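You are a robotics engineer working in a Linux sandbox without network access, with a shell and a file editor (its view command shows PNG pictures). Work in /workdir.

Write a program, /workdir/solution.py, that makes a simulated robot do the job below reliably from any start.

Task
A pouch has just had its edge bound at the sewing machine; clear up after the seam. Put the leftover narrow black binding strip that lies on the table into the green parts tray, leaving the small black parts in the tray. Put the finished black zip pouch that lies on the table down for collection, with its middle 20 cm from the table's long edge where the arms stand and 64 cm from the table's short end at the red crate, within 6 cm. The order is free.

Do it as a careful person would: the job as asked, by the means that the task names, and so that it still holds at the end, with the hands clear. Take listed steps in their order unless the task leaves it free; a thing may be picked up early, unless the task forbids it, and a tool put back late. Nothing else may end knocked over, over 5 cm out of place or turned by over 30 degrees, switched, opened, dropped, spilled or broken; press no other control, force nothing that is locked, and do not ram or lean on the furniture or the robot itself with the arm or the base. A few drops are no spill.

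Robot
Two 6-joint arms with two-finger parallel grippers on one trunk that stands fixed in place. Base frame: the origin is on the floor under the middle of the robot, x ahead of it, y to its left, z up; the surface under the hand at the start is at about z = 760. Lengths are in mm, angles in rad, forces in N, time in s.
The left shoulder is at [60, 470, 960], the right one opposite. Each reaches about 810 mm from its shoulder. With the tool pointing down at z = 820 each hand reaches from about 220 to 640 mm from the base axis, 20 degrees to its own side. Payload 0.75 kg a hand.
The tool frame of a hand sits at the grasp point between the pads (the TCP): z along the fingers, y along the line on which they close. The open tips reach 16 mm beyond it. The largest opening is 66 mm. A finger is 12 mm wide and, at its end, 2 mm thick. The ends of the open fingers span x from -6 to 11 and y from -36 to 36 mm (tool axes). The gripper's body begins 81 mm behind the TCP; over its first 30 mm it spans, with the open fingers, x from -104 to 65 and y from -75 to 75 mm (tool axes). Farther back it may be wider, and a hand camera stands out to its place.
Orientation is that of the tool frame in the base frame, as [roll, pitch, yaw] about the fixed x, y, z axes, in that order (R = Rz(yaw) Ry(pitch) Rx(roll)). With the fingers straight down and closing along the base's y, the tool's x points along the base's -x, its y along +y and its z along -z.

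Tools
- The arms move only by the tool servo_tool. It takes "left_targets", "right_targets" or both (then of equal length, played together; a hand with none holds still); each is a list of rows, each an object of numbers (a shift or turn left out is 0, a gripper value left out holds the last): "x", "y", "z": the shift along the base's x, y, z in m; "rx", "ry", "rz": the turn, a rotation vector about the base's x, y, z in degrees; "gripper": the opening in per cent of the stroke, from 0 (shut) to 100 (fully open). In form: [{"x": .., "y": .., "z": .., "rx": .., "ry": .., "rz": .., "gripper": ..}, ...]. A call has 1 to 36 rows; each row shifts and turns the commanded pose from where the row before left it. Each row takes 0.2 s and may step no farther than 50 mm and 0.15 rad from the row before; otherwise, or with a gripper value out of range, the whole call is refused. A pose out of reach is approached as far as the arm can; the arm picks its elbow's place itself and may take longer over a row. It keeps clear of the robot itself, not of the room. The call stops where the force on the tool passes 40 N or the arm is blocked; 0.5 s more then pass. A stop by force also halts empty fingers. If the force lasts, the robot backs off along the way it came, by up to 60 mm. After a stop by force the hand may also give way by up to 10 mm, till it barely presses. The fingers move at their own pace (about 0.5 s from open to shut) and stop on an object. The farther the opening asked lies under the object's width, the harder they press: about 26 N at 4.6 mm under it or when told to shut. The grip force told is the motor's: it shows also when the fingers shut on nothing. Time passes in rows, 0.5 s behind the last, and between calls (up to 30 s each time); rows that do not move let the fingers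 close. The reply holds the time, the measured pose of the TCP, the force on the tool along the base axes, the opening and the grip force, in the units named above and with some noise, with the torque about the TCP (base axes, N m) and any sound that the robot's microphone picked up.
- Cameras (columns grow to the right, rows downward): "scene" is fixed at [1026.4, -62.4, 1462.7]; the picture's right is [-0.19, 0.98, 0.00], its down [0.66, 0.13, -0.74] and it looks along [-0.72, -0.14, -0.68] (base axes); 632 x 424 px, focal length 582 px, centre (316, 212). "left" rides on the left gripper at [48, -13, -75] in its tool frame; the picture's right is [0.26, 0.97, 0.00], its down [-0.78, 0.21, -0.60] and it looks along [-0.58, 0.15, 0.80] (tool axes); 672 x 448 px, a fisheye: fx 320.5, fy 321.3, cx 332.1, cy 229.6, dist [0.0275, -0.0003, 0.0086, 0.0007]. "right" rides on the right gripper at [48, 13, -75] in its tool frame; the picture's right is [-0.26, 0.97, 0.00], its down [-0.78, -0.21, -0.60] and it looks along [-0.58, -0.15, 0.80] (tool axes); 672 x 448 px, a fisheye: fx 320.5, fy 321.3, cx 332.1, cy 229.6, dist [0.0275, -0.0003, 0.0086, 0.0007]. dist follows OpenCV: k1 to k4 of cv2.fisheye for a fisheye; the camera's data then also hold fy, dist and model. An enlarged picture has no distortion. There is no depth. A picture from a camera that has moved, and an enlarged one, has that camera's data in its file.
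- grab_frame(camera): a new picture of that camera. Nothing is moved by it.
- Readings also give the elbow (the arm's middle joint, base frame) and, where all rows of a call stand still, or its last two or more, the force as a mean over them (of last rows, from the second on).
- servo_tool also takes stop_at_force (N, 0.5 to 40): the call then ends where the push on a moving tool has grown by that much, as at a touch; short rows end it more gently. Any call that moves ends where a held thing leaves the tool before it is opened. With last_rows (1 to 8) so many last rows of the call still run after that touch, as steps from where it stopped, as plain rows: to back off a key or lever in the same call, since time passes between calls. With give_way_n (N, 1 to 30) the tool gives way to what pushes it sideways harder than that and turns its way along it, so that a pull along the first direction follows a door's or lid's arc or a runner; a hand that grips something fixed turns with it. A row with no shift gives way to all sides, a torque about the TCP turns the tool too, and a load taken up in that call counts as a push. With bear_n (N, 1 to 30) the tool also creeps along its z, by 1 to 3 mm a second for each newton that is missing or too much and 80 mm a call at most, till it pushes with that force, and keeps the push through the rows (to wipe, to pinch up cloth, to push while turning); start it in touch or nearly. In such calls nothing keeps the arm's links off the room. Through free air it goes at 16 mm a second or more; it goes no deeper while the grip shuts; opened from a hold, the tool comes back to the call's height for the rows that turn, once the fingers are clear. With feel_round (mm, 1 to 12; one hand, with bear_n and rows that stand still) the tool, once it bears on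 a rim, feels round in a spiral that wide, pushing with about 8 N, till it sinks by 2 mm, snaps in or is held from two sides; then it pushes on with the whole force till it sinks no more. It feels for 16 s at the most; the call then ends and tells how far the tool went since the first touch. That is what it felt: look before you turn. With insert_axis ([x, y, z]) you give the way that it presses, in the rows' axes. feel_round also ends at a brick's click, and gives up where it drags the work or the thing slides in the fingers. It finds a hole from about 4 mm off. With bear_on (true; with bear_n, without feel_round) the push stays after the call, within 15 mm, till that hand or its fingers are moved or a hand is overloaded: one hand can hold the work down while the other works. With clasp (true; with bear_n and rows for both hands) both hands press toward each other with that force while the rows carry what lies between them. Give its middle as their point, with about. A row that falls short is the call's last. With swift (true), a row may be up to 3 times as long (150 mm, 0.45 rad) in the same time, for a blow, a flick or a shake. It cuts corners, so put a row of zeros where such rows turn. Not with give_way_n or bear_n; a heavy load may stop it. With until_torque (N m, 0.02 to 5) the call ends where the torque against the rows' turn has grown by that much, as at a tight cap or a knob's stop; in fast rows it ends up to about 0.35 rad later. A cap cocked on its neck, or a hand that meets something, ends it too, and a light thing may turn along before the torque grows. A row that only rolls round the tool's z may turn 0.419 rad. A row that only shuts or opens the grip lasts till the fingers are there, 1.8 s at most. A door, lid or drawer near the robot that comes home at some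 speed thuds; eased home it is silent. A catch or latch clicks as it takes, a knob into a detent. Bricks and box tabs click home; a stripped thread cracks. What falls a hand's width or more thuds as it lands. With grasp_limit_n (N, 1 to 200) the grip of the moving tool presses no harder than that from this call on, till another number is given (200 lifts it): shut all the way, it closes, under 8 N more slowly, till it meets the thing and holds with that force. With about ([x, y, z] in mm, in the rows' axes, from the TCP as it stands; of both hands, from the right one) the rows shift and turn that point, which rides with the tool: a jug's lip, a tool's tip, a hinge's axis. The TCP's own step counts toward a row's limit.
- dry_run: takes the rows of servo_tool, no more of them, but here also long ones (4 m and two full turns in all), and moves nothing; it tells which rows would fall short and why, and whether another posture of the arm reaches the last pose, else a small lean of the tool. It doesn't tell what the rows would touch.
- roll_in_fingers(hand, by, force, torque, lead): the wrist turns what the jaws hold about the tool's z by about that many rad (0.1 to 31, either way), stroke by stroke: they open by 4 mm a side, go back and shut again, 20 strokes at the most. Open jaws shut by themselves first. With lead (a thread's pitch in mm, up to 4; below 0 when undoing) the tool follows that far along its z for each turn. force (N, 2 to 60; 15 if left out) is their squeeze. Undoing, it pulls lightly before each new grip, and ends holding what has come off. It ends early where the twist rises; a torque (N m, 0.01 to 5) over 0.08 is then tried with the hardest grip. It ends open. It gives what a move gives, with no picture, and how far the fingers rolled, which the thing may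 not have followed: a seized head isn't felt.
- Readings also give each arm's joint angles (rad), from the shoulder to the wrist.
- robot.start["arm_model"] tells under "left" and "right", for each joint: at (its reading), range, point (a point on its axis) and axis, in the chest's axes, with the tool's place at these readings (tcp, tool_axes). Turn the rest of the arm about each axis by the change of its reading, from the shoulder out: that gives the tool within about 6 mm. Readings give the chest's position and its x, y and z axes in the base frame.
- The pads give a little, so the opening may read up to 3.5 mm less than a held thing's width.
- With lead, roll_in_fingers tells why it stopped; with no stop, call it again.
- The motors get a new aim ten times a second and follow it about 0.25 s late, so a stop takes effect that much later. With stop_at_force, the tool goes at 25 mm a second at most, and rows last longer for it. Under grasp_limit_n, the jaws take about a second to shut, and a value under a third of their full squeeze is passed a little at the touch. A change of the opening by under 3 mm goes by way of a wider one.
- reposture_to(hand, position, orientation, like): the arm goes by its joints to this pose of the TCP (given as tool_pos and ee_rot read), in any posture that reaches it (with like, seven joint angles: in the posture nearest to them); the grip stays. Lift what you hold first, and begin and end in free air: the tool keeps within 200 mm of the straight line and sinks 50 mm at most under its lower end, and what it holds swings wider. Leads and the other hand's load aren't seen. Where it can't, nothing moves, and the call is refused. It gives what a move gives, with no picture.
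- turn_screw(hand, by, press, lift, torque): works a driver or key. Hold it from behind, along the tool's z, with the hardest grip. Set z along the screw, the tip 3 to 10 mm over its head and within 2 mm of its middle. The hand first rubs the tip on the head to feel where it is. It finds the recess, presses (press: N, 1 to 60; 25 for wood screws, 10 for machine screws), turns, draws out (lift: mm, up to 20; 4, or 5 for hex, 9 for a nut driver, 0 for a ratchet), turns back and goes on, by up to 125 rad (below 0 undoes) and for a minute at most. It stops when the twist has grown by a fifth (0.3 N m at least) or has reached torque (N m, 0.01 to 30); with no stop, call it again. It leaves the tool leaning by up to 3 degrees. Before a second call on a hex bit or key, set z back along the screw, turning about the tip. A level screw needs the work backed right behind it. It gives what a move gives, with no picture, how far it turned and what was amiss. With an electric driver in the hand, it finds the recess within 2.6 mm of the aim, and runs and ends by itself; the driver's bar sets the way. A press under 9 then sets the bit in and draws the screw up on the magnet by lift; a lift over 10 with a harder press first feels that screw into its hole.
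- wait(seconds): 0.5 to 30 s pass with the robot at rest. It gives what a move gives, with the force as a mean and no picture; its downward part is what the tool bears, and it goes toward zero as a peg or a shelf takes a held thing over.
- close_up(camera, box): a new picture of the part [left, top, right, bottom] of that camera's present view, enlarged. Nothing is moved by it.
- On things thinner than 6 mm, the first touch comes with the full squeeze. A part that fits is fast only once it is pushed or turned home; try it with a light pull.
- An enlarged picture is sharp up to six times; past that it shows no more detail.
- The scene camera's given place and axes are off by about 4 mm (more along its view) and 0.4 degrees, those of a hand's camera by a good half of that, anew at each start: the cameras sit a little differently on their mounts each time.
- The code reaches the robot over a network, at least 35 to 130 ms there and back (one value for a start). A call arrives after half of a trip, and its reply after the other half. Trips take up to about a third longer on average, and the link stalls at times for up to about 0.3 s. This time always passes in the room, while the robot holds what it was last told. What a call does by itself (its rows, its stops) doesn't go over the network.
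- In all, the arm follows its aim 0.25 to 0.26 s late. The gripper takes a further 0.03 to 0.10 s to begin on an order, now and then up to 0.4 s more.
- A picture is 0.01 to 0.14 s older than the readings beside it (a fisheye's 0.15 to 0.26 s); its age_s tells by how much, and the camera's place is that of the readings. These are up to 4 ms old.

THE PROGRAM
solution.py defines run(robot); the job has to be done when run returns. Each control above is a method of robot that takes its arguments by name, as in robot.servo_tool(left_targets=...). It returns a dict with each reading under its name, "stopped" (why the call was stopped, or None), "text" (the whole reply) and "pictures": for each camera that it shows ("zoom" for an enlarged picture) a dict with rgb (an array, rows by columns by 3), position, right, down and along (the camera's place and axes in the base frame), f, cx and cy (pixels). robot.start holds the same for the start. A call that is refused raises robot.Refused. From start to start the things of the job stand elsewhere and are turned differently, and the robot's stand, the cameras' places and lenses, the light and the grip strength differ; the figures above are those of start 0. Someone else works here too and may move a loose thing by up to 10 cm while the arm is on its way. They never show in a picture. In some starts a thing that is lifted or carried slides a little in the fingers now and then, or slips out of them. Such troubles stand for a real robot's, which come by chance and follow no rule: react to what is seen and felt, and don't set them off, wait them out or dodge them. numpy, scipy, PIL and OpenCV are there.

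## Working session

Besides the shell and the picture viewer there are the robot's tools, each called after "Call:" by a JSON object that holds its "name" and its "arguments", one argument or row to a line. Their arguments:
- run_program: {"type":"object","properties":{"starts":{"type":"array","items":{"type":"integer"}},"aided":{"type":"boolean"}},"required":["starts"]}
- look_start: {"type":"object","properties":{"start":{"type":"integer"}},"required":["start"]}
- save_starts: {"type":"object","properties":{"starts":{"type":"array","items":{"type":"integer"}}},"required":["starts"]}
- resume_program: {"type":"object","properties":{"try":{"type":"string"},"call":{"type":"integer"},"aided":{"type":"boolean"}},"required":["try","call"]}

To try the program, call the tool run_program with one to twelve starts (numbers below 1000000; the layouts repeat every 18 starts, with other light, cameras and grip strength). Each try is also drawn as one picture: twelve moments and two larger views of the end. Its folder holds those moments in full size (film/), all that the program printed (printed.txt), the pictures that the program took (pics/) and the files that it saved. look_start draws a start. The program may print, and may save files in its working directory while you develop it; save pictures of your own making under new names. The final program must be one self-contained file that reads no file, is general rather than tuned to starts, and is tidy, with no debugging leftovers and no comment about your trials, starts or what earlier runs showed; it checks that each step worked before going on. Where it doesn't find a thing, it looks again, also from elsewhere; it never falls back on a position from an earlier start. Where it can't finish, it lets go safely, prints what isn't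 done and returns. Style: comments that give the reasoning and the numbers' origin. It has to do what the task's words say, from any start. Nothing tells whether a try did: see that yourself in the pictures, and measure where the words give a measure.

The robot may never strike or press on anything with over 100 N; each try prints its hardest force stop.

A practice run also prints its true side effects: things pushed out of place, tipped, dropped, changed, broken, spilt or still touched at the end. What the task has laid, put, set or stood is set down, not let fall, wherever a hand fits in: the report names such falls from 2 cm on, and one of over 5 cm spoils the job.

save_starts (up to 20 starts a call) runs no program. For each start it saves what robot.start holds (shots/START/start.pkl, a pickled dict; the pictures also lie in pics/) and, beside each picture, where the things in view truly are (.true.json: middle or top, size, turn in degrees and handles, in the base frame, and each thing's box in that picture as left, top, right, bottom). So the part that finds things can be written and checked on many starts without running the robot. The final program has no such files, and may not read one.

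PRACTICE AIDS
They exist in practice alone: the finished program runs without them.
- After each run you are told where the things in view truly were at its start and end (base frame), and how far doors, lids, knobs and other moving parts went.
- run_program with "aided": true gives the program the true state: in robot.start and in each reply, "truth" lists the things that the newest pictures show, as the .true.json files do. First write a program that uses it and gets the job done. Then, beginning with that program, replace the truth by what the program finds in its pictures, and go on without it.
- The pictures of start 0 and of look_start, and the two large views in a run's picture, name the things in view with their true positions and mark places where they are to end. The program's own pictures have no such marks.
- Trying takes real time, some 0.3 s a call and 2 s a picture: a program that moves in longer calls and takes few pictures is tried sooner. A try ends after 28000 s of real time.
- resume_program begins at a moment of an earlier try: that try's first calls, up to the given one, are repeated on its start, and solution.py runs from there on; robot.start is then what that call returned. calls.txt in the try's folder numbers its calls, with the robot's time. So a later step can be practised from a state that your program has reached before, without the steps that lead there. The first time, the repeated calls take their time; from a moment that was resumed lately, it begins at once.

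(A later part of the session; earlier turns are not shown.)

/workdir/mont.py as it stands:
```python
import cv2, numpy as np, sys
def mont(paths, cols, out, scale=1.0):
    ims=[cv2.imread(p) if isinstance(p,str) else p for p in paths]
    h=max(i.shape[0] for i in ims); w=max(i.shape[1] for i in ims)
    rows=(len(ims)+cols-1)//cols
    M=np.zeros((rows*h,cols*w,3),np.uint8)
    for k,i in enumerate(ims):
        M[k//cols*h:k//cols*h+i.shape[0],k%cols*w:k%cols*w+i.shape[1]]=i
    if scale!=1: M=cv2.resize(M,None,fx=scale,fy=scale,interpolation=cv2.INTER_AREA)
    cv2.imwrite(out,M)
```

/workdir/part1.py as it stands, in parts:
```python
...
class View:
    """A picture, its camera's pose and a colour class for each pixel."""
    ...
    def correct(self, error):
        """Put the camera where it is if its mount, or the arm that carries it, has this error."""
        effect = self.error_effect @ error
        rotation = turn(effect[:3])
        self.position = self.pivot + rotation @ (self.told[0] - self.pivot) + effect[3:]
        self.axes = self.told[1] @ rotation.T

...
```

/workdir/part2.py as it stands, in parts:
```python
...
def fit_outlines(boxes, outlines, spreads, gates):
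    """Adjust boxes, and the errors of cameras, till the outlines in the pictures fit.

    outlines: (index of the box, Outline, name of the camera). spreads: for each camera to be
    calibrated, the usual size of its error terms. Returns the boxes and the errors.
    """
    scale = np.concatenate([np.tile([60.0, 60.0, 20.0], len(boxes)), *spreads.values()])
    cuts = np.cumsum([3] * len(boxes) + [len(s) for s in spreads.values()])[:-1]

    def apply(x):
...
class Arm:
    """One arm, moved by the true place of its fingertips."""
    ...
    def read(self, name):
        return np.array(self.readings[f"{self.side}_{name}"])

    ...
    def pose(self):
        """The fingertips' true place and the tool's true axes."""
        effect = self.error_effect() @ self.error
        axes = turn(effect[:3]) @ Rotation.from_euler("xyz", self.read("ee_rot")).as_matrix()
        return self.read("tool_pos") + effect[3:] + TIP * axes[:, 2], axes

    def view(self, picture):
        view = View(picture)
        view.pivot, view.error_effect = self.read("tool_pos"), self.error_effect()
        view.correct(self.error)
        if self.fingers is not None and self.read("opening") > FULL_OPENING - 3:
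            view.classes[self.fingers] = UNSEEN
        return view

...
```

```bash
cd /workdir && for s in 108 109 110 111 112 115; do echo == $s; grep -v -E "let_go|strip_is_in|\] plan|survey" runs/007_start$s/notes.txt | cut -c1-170 | head -13; done
```

```text
== 108
[10] calibrate .. from 10 -> True Box([445.  48.],8.3) [ 444.3 -196.6] cpu19.0
[13] look_at_tray right from 10 -> view Box([450.  48.],8.1) cpu0.9
[15] search find_strip Patch([ 493. -119.],-3,a3636,w20,True) right 170 from 13 -> Patch([ 496. -124.],-4,a3972,w22,True) cpu0.5
[24] pinch_strip Carry(right,[ 453. -120.],h-2,l20,to[418.  44. 776.]) 0 from 15 -> True cpu0.5
[38] lay_strip Carry(right,[ 453. -120.],h-2,l20,to[418.  44. 776.]) from 24 -> None cpu1.3
[44] look_at_tray right from 42 -> view Box([444.  46.],8.9) cpu0.8
[44] stow_strip from 10 -> None cpu5.2
[47] search find_pouch Patch([ 569. -444.],25,a29076,w72,True) None 300 from 44 -> Patch([ 569. -448.],-9,a42404,w197,True) cpu0.5
[64] search find_pouch Patch([ 444. -197.],-9,a42404,w197,False) None 300 from 62 -> Patch([ 441. -187.],1,a44348,w200,True) cpu0.5
[64] place_pouch from 44 -> None cpu2.3
== 109
[10] calibrate .. from 10 -> True Box([399.  69.],22.7) [ 449.9 -149.1] cpu13.6
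[13] look_at_tray right from 10 -> view Box([401.  75.],22.1) cpu0.8
[15] search find_strip Patch([508. -70.],-4,a3632,w21,True) right 170 from 13 -> Patch([503. -72.],-4,a4148,w24,True) cpu0.5
[24] pinch_strip Carry(right,[459. -68.],h-3,l20,to[371.  63. 776.]) 0 from 15 -> False cpu0.6
[30] look_at_tray right from 27 -> view Box([400.  69.],22.5) cpu0.8
[32] search find_strip Patch([503. -72.],-4,a4148,w24,True) right 170 from 30 -> Patch([506. -74.],-4,a4172,w23,True) cpu0.5
[41] pinch_strip Carry(right,[461. -69.],h-3,l15,to[371.  57. 776.]) 1 from 32 -> False cpu0.6
[46] look_at_tray right from 44 -> view Box([399.  73.],22.8) cpu0.9
[48] search find_strip Patch([506. -74.],-4,a4172,w23,True) right 170 from 46 -> Patch([503. -73.],-4,a4164,w23,True) cpu0.6
[56] pinch_strip Carry(right,[459. -69.],h-3,l15,to[369.  61. 776.]) 2 from 48 -> False cpu0.6
[61] look_at_tray right from 59 -> view Box([402.  69.],22.4) cpu0.8
[63] search find_strip Patch([503. -73.],-4,a4164,w23,True) right 170 from 61 -> Patch([503. -72.],-5,a4108,w24,True) cpu0.5
[71] pinch_strip Carry(right,[459. -68.],h-3,l15,to[373.  57. 776.]) 3 from 63 -> False cpu0.6
== 110
[10] calibrate .. from 10 -> True Box([511. 163.],165.1) [443.  -98.5] cpu17.2
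[13] look_at_tray left from 10 -> view Box([515. 161.],164.9) cpu0.8
[18] search find_strip Patch([681. 514.],118,a3408,w29,False) left 170 from 13 RAISED Trouble('the left hand does not get to [602. 603. 930.]')
[18] stow_strip from 10 RAISED Trouble('the left hand does not get to [602. 603. 930.]')
[23] search find_pouch Patch([ 565. -347.],10,a27504,w61,True) None 300 from 20 -> Patch([ 566. -349.],-12,a43472,w199,True) cpu0.5
[39] search find_pouch Patch([443. -99.],-12,a43472,w199,False) None 300 from 37 -> Patch([445. -90.],6,a46764,w205,True) cpu0.5
[39] place_pouch from 20 -> None cpu2.2
== 111
[10] calibrate .. from 10 -> True Box([391.  16.],160.3) [ 496.7 -197.7] cpu17.2
[13] look_at_tray right from 10 -> view Box([391.  19.],160.4) cpu0.8
[15] search find_strip Patch([ 546. -119.],-4,a3868,w21,True) right 170 from 13 -> Patch([ 552. -120.],-4,a4088,w22,True) cpu0.5
[22] pinch_strip Carry(right,[ 506. -116.],h-3,l0,to[361.  30. 776.]) 0 from 15 -> True cpu0.5
[34] lay_strip Carry(right,[ 506. -116.],h-3,l0,to[361.  30. 776.]) from 22 -> None cpu1.3
[41] look_at_tray right from 38 -> view Box([385.   6.],161.4) cpu0.9
[41] stow_strip from 10 -> None cpu5.2
[43] search find_pouch Patch([ 623. -445.],28,a26528,w70,True) None 300 from 41 -> Patch([ 623. -449.],-9,a44300,w201,True) cpu0.5
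[60] search find_pouch Patch([ 497. -198.],-9,a44300,w201,False) None 300 from 58 -> Patch([ 491. -194.],9,a45024,w201,True) cpu0.5
[60] place_pouch from 41 -> None cpu2.4
== 112
[10] calibrate .. from 10 -> True Box([494. 141.],82.5) [444.6 -98.5] cpu14.3
[13] look_at_tray left from 10 -> view Box([496. 146.],82.1) cpu0.8
[18] search find_strip Patch([674. 512.],119,a3192,w28,False) left 170 from 13 RAISED Trouble('the left hand does not get to [605. 582. 930.]')
[18] stow_strip from 10 RAISED Trouble('the left hand does not get to [605. 582. 930.]')
[23] search find_pouch Patch([ 569. -346.],-10,a29196,w76,True) None 300 from 20 -> Patch([ 568. -346.],-11,a42972,w198,True) cpu0.5
[40] search find_pouch Patch([445. -98.],-11,a42972,w198,False) None 300 from 38 -> Patch([444. -91.],10,a46080,w202,True) cpu0.5
[40] place_pouch from 20 -> None cpu2.3
== 115
[10] calibrate .. from 10 -> True Box([496.  83.],52.1) [ 494.9 -149.8] cpu17.7
[13] look_at_tray right from 10 -> view Box([498.  89.],52.3) cpu0.8
[15] search find_strip Patch([542. -69.],-4,a3852,w21,True) right 170 from 13 -> Patch([547. -72.],-4,a4000,w22,True) cpu0.6
[19] pinch_strip Carry(right,[502. -68.],h-3,l10,to[412. -44. 767.]) 0 from 15 -> False cpu0.5
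[24] look_at_tray right from 22 -> view Box([498.  87.],52.3) cpu0.7
[27] search find_strip Patch([547. -72.],-4,a4000,w22,True) right 170 from 24 -> Patch([543. -70.],-4,a3944,w22,True) cpu0.5
[30] pinch_strip Carry(right,[500. -67.],h-3,l10,to[412. -44. 767.]) 1 from 27 -> False cpu0.5
[35] look_at_tray right from 33 -> view Box([497.  87.],52.5) cpu0.9
[37] search find_strip Patch([543. -70.],-4,a3944,w22,True) right 170 from 35 -> Patch([547. -73.],-4,a4068,w22,True) cpu0.5
[40] pinch_strip Carry(right,[504. -69.],h-3,l10,to[412. -44. 767.]) 2 from 37 -> False cpu0.5
[45] look_at_tray right from 43 -> view Box([497.  87.],52.4) cpu0.8
[48] search find_strip Patch([547. -73.],-4,a4068,w22,True) right 170 from 45 -> Patch([543. -70.],-4,a3932,w22,True) cpu0.5
[52] pinch_strip Carry(right,[500. -67.],h-3,l10,to[412. -44. 767.]) 3 from 48 -> False cpu0.5
```

```bash
cd /workdir && cat > sl.py <<'EOF'
import pickle,sys,numpy as np
exec(open('part1.py').read()+open('part2.py').read())
def load(d):
    L=pickle.load(open(d+'/log.pkl','rb')); S=pickle.load(open(d+'/state.pkl','rb'))
    class R: start=L[0][2]
    rd={}; arms={h:Arm(R,h,rd) for h in('right','left')}
    for h in arms: arms[h].error=S['err'][h]; arms[h].fingers=S['fingers'][h]
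    return L,S,rd,arms
def tr(r,name):
    for t in r.get('truth') or []:
        if name in t['name']: return t
def ends(t):
    c=np.array(t['corners']); d=np.linalg.norm(c-c[0],axis=1); k=np.argsort(d); return c[k[:2]].mean(0),c[k[2:]].mean(0)
if __name__=='__main__':
    d,a,b=sys.argv[1],int(sys.argv[2]),int(sys.argv[3]); L,S,rd,arms=load(d); thing=sys.argv[4] if len(sys.argv)>4 else 'binding'
    for i,(n,k,r) in enumerate(L[:b+1]):
        rd.update(r)
        if i<a: continue
        if n!='servo_tool': print(i,n,k.get('camera')); continue
        h='right' if 'right_targets' in k else 'left'; rows=k[h+'_targets']; s=np.round([1000*sum(x.get(c,0) for x in rows) for c in 'xyz']).astype(int)
        p,R=arms[h].pose(); t=tr(r,thing); e=''
        if t and thing=='binding':
            e=sorted(ends(t),key=lambda x:np.linalg.norm(x-p)); e=f"{(e[0]-p).round().astype(int)} {(e[1]-p).round().astype(int)} top{t['top_z']:.0f}"
        elif t: e=f"{t['centre']} top{t['top_z']:.0f} low{min(c[2] for c in t['corners']):.0f}"
        print(i,h[0],len(rows),s,p.round(1),Rotation.from_matrix(R@np.diag([-1,1,-1])).as_euler('ZXY',degrees=True).round(1),'F',np.round(r[h+'_contact_force']).astype(int),r[h+'_opening'],'STOP' if r['stopped'] else '',e)
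EOF
python sl.py runs/007_start109 18 25;python sl.py runs/007_start109 37 42; echo;  python sl.py runs/007_start108 19 42; echo; python sl.py runs/007_start111 18 38
```

```text
18 r 1 [ -4  -2 -24] [459.3 -69.3 809.4] [ -2.9   0.4 -20.3] F [-5 -8  3] 66.2  [-62   5 -48] [139  -6 -49] top762
19 grab_frame right
20 r 2 [0 0 0] [458.8 -70.7 806.6] [ -3.2  -0.1 -20.1] F [ -9 -12   3] 44.1  [-61   7 -46] [140  -4 -47] top762
21 r 3 [  0   5 -25] [457.4 -68.2 781.5] [ -2.9  -0.3 -19.5] F [-10 -14   5] 44.1  [-60   4 -21] [141  -7 -22] top762
22 r 9 [  0   0 -42] [458.  -66.5 767.9] [ -2.8  -0.2 -19.7] F [-5 -7  0] 44.2 STOP [-61   3  -7] [140  -8  -8] top762
23 r 6 [  0   0 -28] [458.6 -65.5 767.7] [ -2.8  -0.1 -20. ] F [0 0 0] 44.2 STOP [-61   2  -7] [140  -9  -8] top762
24 r 6 [  0   0 -28] [458.7 -65.5 767.7] [ -2.7  -0.1 -20.1] F [ 0  0 -1] 44.1 STOP [-61   1  -7] [140 -10  -8] top762
25 r 8 [  0   0 112] [456.1 -69.1 861.4] [ -3.   -1.9 -18.6] F [ 1  0 -9] 43.8  [ -59    5 -100] [ 142   -6 -101] top762
37 r 3 [ -1   7 -29] [458.5 -68.5 780.5] [ -3.1  -0.2 -14.5] F [-12 -14   4] 43.9  [-61   4 -20] [140  -7 -21] top762
38 r 1 [2 4 1] [461.7 -62.4 781.2] [ -3.2   0.3 -15. ] F [-13 -16   3] 43.9  [-64  -2 -20] [137 -13 -21] top762
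39 r 9 [  0   0 -41] [462.1 -62.  767. ] [ -3.2  -0.  -15.1] F [-2 -3  2] 43.7 STOP [-65  -2  -6] [136 -13  -7] top762
40 r 6 [  0   0 -27] [462.9 -61.7 768.1] [ -3.2  -0.1 -15.2] F [1 2 0] 44.0 STOP [-65  -2  -7] [136 -13  -8] top762
41 r 6 [  0   0 -28] [462.5 -61.4 767.9] [ -3.2   0.1 -15.1] F [6 7 0] 44.0 STOP [-65  -3  -7] [136 -14  -8] top762
42 r 8 [  0   0 112] [461.3 -63.8 861.9] [ -3.4  -2.  -14. ] F [ 0  0 -9] 44.0  [ -64    0 -101] [ 137  -11 -102] top762

19 grab_frame right
20 r 2 [0 0 0] [ 452.9 -120.4  811.4] [ -2.3   0.2 -20.4] F [ 7  6 -7] 44.1  [-55   6 -50] [146  -5 -51] top762
21 r 3 [  0   4 -29] [ 455.7 -113.9  801.8] [ -2.    1.4 -21.2] F [-2 -3  5] 44.1  [-58   0 -41] [143 -11 -42] top762
22 r 2 [ -2  -2 -20] [ 451.7 -117.6  779.4] [ -2.3  -0.3 -19.9] F [-12 -14   3] 44.1  [-54   4 -18] [147  -7 -19] top762
23 r 8 [  0   0 -39] [ 452.5 -117.   763.3] [ -2.5  -0.3 -19.9] F [-5 -6 -2] 44.3 STOP [-55   3  -2] [146  -8  -3] top762
24 r 6 [  0   0 -10] [ 453.4 -115.2  763.3] [ -2.3   0.1 -20.2] F [ -9 -10   7] 1.5  [-49 -10  -2] [141  -5  -3] top771
25 r 11 [  0   0 152] [ 450.7 -118.2  887.6] [ -2.8  -2.1 -18.5] F [-2 -3 -9] 1.5  [-49  -8   0] [  75    5 -109] top897
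26 r 2 [ 2  2 27] [ 453.9 -113.6  914.8] [ -2.   -0.1 -20.2] F [ -1  -2 -10] 1.5  [-49  -8  -2] [  73    8 -109] top923
27 r 8 [-12 157   0] [445.6  46.1 934.9] [ -3.5  17.5 -21.8] F [-17 -26  -6] 1.5  [-49  -5  -6] [ 54  16 -91] top941
28 r 1 [ -3   2 -20] [443.1  48.2 915.9] [ -4.1  16.2 -20.1] F [-18 -28  -6] 1.5  [-50  -5  -4] [  64   12 -115] top923
29 grab_frame scene
30 grab_frame right
31 grab_frame left
32 r 12 [-50  -8 -98] [390.4  37.6 803.3] [ -3.9  14.5 -18.9] F [12 19 -3] 1.5  [-50  -5  -3] [117  18 -39] top811
33 r 2 [ 2  2 14] [391.8  39.3 810.6] [ -3.9  15.6 -19.7] F [13 22 -6] 1.5  [-49  -5  -4] [116  16 -47] top818
34 r 1 [1 1 7] [392.4  40.4 815.8] [ -3.9  16.1 -20. ] F [ 4  8 -8] 1.5  [-50  -5  -4] [115  15 -52] top823
35 r 3 [27  4 -8] [419.9  47.9 831.9] [ -3.4  17.8 -21. ] F [-13 -22   0] 1.5  [-49  -4  -5] [ 92   9 -36] top839
36 r 3 [  0  -3 -24] [420.1  43.8 808.4] [ -3.9  16.1 -20.2] F [-12 -21   2] 1.5  [-50  -5  -4] [ 95  14 -20] top815
37 r 4 [ -2   0 -32] [421.4  45.  781.3] [ -3.9  16.5 -20.4] F [4 6 5] 1.5  [-50  -5  -5] [96  8  1] top808
38 r 1 [-3 -1 -5] [418.1  43.1 775.3] [ -3.8  15.9 -20. ] F [1 1 4] 1.5  [-50  -5  -4] [96  9  3] top808
39 r 2 [0 0 0] [417.4  42.4 773.9] [ -3.9  15.7 -20. ] F [-5 -8  0] 33.7  [-62  -4 -10] [ 96  13 -10] top809
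40 r 8 [  0   0 106] [414.4  38.3 849.1] [ -4.8  13.4 -18.5] F [ -2  -3 -10] 33.7  [-59  -1 -85] [ 99  16 -85] top808
41 r 3 [ 3  3 31] [418.4  43.9 879. ] [ -3.9  15.1 -19.8] F [ 0 -1 -9] 33.7  [ -63   -6 -115] [  95   11 -115] top808
42 r 2 [0 0 0] [418.3  44.5 881.5] [ -3.6  15.3 -20. ] F [ 6  8 -6] 65.8  [ -63   -7 -118] [  95   10 -118] top808

18 grab_frame right
19 r 2 [0 0 0] [ 506.4 -114.8  811.7] [-3.6  0.2 -0.2] F [-14 -13   1] 44.0  [-59   1 -51] [142 -10 -52] top762
20 r 3 [ -1   2 -30] [ 508.  -113.6  782.5] [-3.6  0.2 -0.2] F [-9 -9  3] 44.0  [-60   0 -22] [141 -11 -23] top762
21 r 9 [  0   0 -43] [ 508.  -113.3  765.9] [-3.4  0.   0.1] F [4 3 1] 43.8 STOP [-61  -1  -5] [140 -12  -6] top762
22 r 6 [  0   0 -10] [ 510.2 -111.9  765.9] [-3.6  0.5 -0.6] F [-3 -1  6] 2.0  [-57  -3  -5] [136  13  -5] top770
23 r 10 [  0   0 149] [ 507.6 -114.1  889.8] [-3.5 -1.1  1.2] F [-4 -3 -8] 2.0  [-55  -6  -9] [ 85  10 -98] top894
24 r 2 [ 2  2 25] [ 511.2 -111.3  912.3] [-3.5  0.3 -0.3] F [-2 -1 -8] 2.0  [-54  -6 -11] [ 80  11 -99] top917
25 r 10 [-129  129    2] [386.8  20.7 921.7] [-31.7  15.   -1.6] F [15 22  2] 1.9  [-46  28  -3] [ 78  -1 -99] top925
26 grab_frame scene
27 grab_frame right
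28 grab_frame left
29 r 1 [-2  0 -7] [382.8  22.9 914.1] [-31.9  16.3  -0.2] F [12 21  0] 1.9  [-47  28  -2] [  76   -3 -100] top918
30 r 11 [-45  15 -96] [341.2  39.5 842.9] [-31.6  18.4   0.2] F [3 3 5] 1.7  [-48  26  -1] [110 -15 -75] top847
31 r 3 [ -3  -1 -25] [336.6  35.1 814.5] [-31.5  15.5  -0.2] F [ -8 -17   2] 1.7  [-48  26  -1] [123 -12 -48] top818
32 r 3 [26 -6 -7] [359.7  28.6 806.1] [-31.6  15.5   0. ] F [ -9 -14   3] 1.7  [-48  26  -1] [100  -6 -41] top810
33 r 4 [  1   1 -30] [362.8  33.1 781.4] [-31.4  16.7  -0.1] F [1 4 5] 1.7  [-48  26  -1] [ 98  -9 -16] top794
34 r 1 [-2 -3 -5] [361.5  30.3 775.2] [-31.6  16.3  -0.1] F [2 4 5] 1.7  [-48  26  -1] [99 -6 -9] top790
35 r 2 [0 0 0] [361.7  30.6 775.6] [-31.6  16.4  -0.1] F [-2 -3  0] 33.8  [-52  28 -12] [ 98  -7 -11] top798
36 r 7 [  0   0 104] [359.3  23.2 852.1] [-31.6  13.5   0.1] F [-1  0 -9] 33.8  [-63   4 -88] [114  -8 -88] top792
37 r 2 [ 2  7 28] [362.9  29.8 879.5] [-31.6  16.1  -0.1] F [ 1 -1 -8] 33.8  [ -66   -2 -115] [ 111  -15 -115] top792
38 r 2 [0 0 0] [363.1  30.1 880.9] [-31.6  16.3  -0.1] F [ 3  6 -6] 65.8  [ -67   -3 -117] [ 110  -15 -117] top792
```

```bash
cd /workdir && cat > pics.py <<'EOF'
import sys,pickle,cv2,numpy as np
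from sl import *
from mont import mont
PAL=np.array([[80,0,80],[128,128,128],[255,255,255],[0,0,0],[0,200,0],[0,0,255]],np.uint8)
def view_at(d,i):
    L,S,rd,arms=load(d)
    for n,k,r in L[:i+1]: rd.update(r)
    cam=L[i][1]['camera']; pic=L[i][2]['pictures'][cam]
    if cam=='scene': v=View(pic); v.correct(S['scene']); return v
    return arms[cam].view(pic)
if __name__=='__main__':
    ims=[]; cls='-c' in sys.argv; args=[a for a in sys.argv[1:] if a!='-c']
    for a in args[2:]:
        d,i=a.split(':'); v=view_at('runs/'+d,int(i)); im=v.rgb[...,::-1].copy(); cv2.putText(im,a,(5,20),0,.6,(0,255,255),2); ims.append(im)
        if cls: ims.append(PAL[v.classes])
    mont(ims,int(args[0]),'v/a.png',float(args[1]))
EOF
python pics.py 4 0.55 -c 007_start115:19 007_start109:20 007_start108:44 007_start111:41
```

```text
Traceback (most recent call last):
  File "/workdir/pics.py", line 14, in <module>
    d,i=a.split(':'); v=view_at('runs/'+d,int(i)); im=v.rgb[...,::-1].copy(); cv2.putText(im,a,(5,20),0,.6,(0,255,255),2); ims.append(im)
                        ~~~~~~~^^^^^^^^^^^^^^^^^^
  File "/workdir/pics.py", line 8, in view_at
    cam=L[i][1]['camera']; pic=L[i][2]['pictures'][cam]
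        ~~~~~~~^^^^^^^^^^
KeyError: 'camera'
```

```bash
cd /workdir && python sl.py runs/007_start111 29 44 "green parts" | cut -c1-140; python sl.py runs/007_start115 14 20;  python sl.py runs/007_start110 12 19 | cut -c1-100; python pics.py 4 0.55 -c 007_start115:19 007_start109:19 007_start108:44 007_start111:41
```

```text
14 r 10 [ 27 -35   9] [433.3 -32.8 934.3] [ -4.1  -1.9 -18.8] F [-13 -20  -4] 65.9  [  14  -31 -173] [ 215  -42 -174] top762
15 grab_frame right
16 r 3 [ 71 -36 -54] [499.4 -70.2 877.7] [-3.2 -0.2 -9.6] F [-22 -22  -4] 65.9  [ -52    6 -117] [ 149   -5 -118] top762
17 r 2 [  3   2 -68] [501.6 -66.9 816.9] [-1.9  0.4 -9.9] F [4 5 5] 65.9  [-54   3 -56] [147  -8 -57] top762
18 r 1 [ 0 -1 -7] [501.8 -69.3 805.8] [-2.8 -0.1 -9.7] F [-11 -11   3] 65.9  [-54   5 -45] [147  -6 -46] top762
19 grab_frame right
20 r 5 [ 0  0 74] [501.  -71.3 852.5] [-3.4 -2.  -8.5] F [-3 -4 -8] 65.9  [-53   7 -91] [148  -4 -92] top762
12 l 6 [ 178 -101  -98] [456.7 147.8 931.4] [-14.7   0.2   5.7] F [-17  12  -4] 66.1  [ -59 -162 -17
13 grab_frame left
14 l 13 [142 459  -2] [557.2 462.1 934.3] [-48.6  -5.9  -5.6] F [12  0  5] 66.1 STOP [  41 -487 -174
15 l 4 [ 42 142  -5] [557.6 457.3 935.4] [-50.2  -7.2  -7.3] F [-11  -3   4] 66.1 STOP [  41 -482 -1
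16 l 4 [ 42 147  -6] [556.2 454.8 937.6] [-51.1  -8.3  -8. ] F [-8 -1  0] 66.1 STOP [  42 -480 -178]
17 l 4 [ 43 149  -8] [555.7 452.1 939.9] [-51.2  -9.6  -8.7] F [-6  0  0] 66.1 STOP [  43 -477 -180]
18 l 4 [ 44 151 -10] [554.9 450.1 940.7] [-51.9 -10.3  -9.3] F [-6 -1 -1] 66.1 STOP [  44 -475 -181]
19 r 2 [0 0 0] [ 327.6 -416.7  997. ] [71.3  3.6 -6.9] F [-2  0 -1] 66.0  [  70  403 -236] [ 271  39Traceback (most recent call last):
  File "/workdir/sl.py", line 24, in <module>
    elif t: e=f"{t['centre']} top{t['top_z']:.0f} low{min(c[2] for c in t['corners']):.0f}"
                                  ~^^^^^^^^^
KeyError: 'top_z'
```

View /workdir/v/a.png

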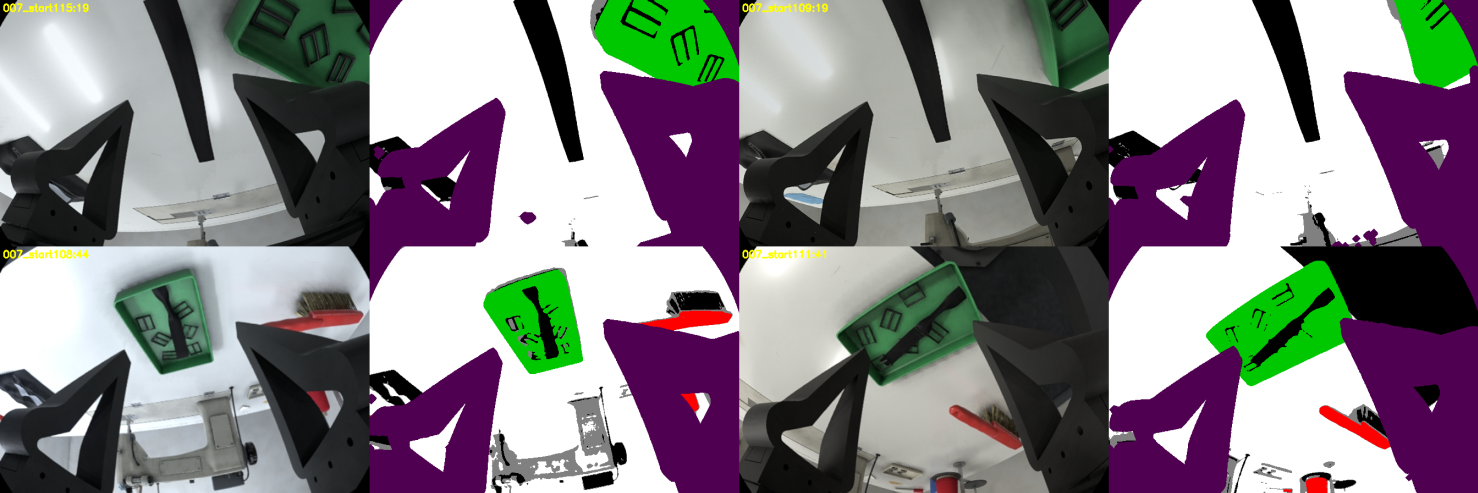

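```bash
cd /workdir && python - <<'EOF'
import re
s=open('sl.py').read()
s=s.replace('''        elif t: e=f"{t['centre']} top{t['top_z']:.0f} low{min(c[2] for c in t['corners']):.0f}"''','''        elif t and 'corners' in t: e=f"{t['centre']} top{t['top_z']:.0f} low{min(c[2] for c in t['corners']):.0f}"
        elif t: e=f"{t['centre']} {t.get('yaw')}"''')
open('sl.py','w').write(s)
EOF
python sl.py runs/007_start111 29 44 "green parts" | cut -c1-140; python sl.py runs/007_start108 51 63 pouch
```

```text
29 r 1 [-2  0 -7] [382.8  22.9 914.1] [-31.9  16.3  -0.2] F [12 21  0] 1.9  [393.0, 13.0, 775.0] -20.0
30 r 11 [-45  15 -96] [341.2  39.5 842.9] [-31.6  18.4   0.2] F [3 3 5] 1.7  [393.0, 13.0, 775.0] -20.0
31 r 3 [ -3  -1 -25] [336.6  35.1 814.5] [-31.5  15.5  -0.2] F [ -8 -17   2] 1.7  [393.0, 13.0, 775.0] -20.0
32 r 3 [26 -6 -7] [359.7  28.6 806.1] [-31.6  15.5   0. ] F [ -9 -14   3] 1.7  [393.0, 13.0, 775.0] -20.0
33 r 4 [  1   1 -30] [362.8  33.1 781.4] [-31.4  16.7  -0.1] F [1 4 5] 1.7  [393.0, 13.0, 775.0] -20.0
34 r 1 [-2 -3 -5] [361.5  30.3 775.2] [-31.6  16.3  -0.1] F [2 4 5] 1.7  [393.0, 13.0, 775.0] -20.0
35 r 2 [0 0 0] [361.7  30.6 775.6] [-31.6  16.4  -0.1] F [-2 -3  0] 33.8  [392.0, 12.0, 775.0] -20.0
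36 r 7 [  0   0 104] [359.3  23.2 852.1] [-31.6  13.5   0.1] F [-1  0 -9] 33.8  [390.0, 7.0, 775.0] -19.0
37 r 2 [ 2  7 28] [362.9  29.8 879.5] [-31.6  16.1  -0.1] F [ 1 -1 -8] 33.8  [390.0, 7.0, 775.0] -19.0
38 r 2 [0 0 0] [363.1  30.1 880.9] [-31.6  16.3  -0.1] F [ 3  6 -6] 65.8  [390.0, 7.0, 775.0] -19.0
39 r 15 [-22 -42  50] [335.9 -11.6 952.4] [55.5  3.2 -0.3] F [-14 -23  -5] 65.8  [390.0, 7.0, 775.0] -19.0
40 r 1 [  2  -3 -22] [339.1 -15.8 929.2] [56.1  0.1  0.1] F [5 8 5] 65.8  [390.0, 7.0, 775.0] -19.0
41 grab_frame right
42 r 13 [ 166 -443  131] [ 502.5 -452.4 1060.8] [28.  -0.5 -0.6] F [-18   0  -9] 65.8  [390.0, 7.0, 775.0] -19.0
43 grab_frame right
44 r 6 [ 120    4 -181] [ 622.6 -451.8  879.6] [ 0.1  0.2 -4.2] F [-23   0  -1] 65.8  [390.0, 7.0, 775.0] -19.0
51 r 5 [ 0  0 -6] [ 574.1 -449.6  763.2] [-0.1  0.1 -1.5] F [-4 -1  6] 2.1  [574.0, -438.0, 772.0] top818 low762
52 r 8 [  0   0 117] [ 569.1 -450.3  856. ] [-0.4 -0.2  1.3] F [-3 -1 -9] 2.1  [559.0, -430.0, 831.0] top897 low804
53 r 2 [ 4  1 24] [ 574.6 -448.5  880. ] [-0.1  0.3 -1.3] F [-2  0 -9] 2.1  [565.0, -427.0, 853.0] top919 low831
54 r 19 [-130  252  -15] [ 445.7 -200.   877.8] [-0.  -0.3 -3.2] F [-8 -5 -5] 2.1  [435.0, -179.0, 848.0] top915 low829
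55 r 1 [ -1   3 -13] [ 444.4 -194.5  874.8] [-0.1  0.8 -2.7] F [-16 -10  -1] 2.1  [434.0, -174.0, 846.0] top912 low826
56 r 1 [  0  -2 -10] [ 444.8 -195.4  865.7] [-0.2  0.5 -1.6] F [-15 -10  -2] 2.1  [434.0, -175.0, 836.0] top905 low817
57 r 9 [  0  -1 -88] [ 448.8 -194.2  782.9] [ 0.1  0.9 -1.9] F [5 4 6] 2.1  [445.0, -174.0, 779.0] top826 low761
58 r 1 [-4 -2 -5] [ 444.4 -197.3  777.2] [ 0.1  0.6 -1.5] F [5 2 6] 2.1  [443.0, -176.0, 776.0] top823 low765
59 r 2 [0 0 0] [ 444.2 -197.4  776.9] [ 0.1  0.6 -1.5] F [3 2 0] 66.1  [442.0, -184.0, 765.0] top791 low761
60 r 7 [  0   0 103] [ 438.  -202.1  856.7] [-0.4 -1.1  0.7] F [ -3  -2 -10] 66.1  [442.0, -184.0, 765.0] top791 low761
61 r 2 [ 6  4 23] [ 446.1 -196.6  879.9] [-0.2  0.3 -1.4] F [ -2  -2 -10] 66.1  [442.0, -184.0, 765.0] top791 low761
62 r 2 [0 0 0] [ 446.6 -196.6  880.4] [-0.2  0.3 -1.5] F [-2 -1 -9] 66.1  [442.0, -184.0, 765.0] top791 low761
63 r 6 [-74  54 180] [ 377.1 -139.5 1078.4] [-9.7  1.7  2.7] F [-16 -17 -14] 66.1  [442.0, -184.0, 765.0] top791 low761
```

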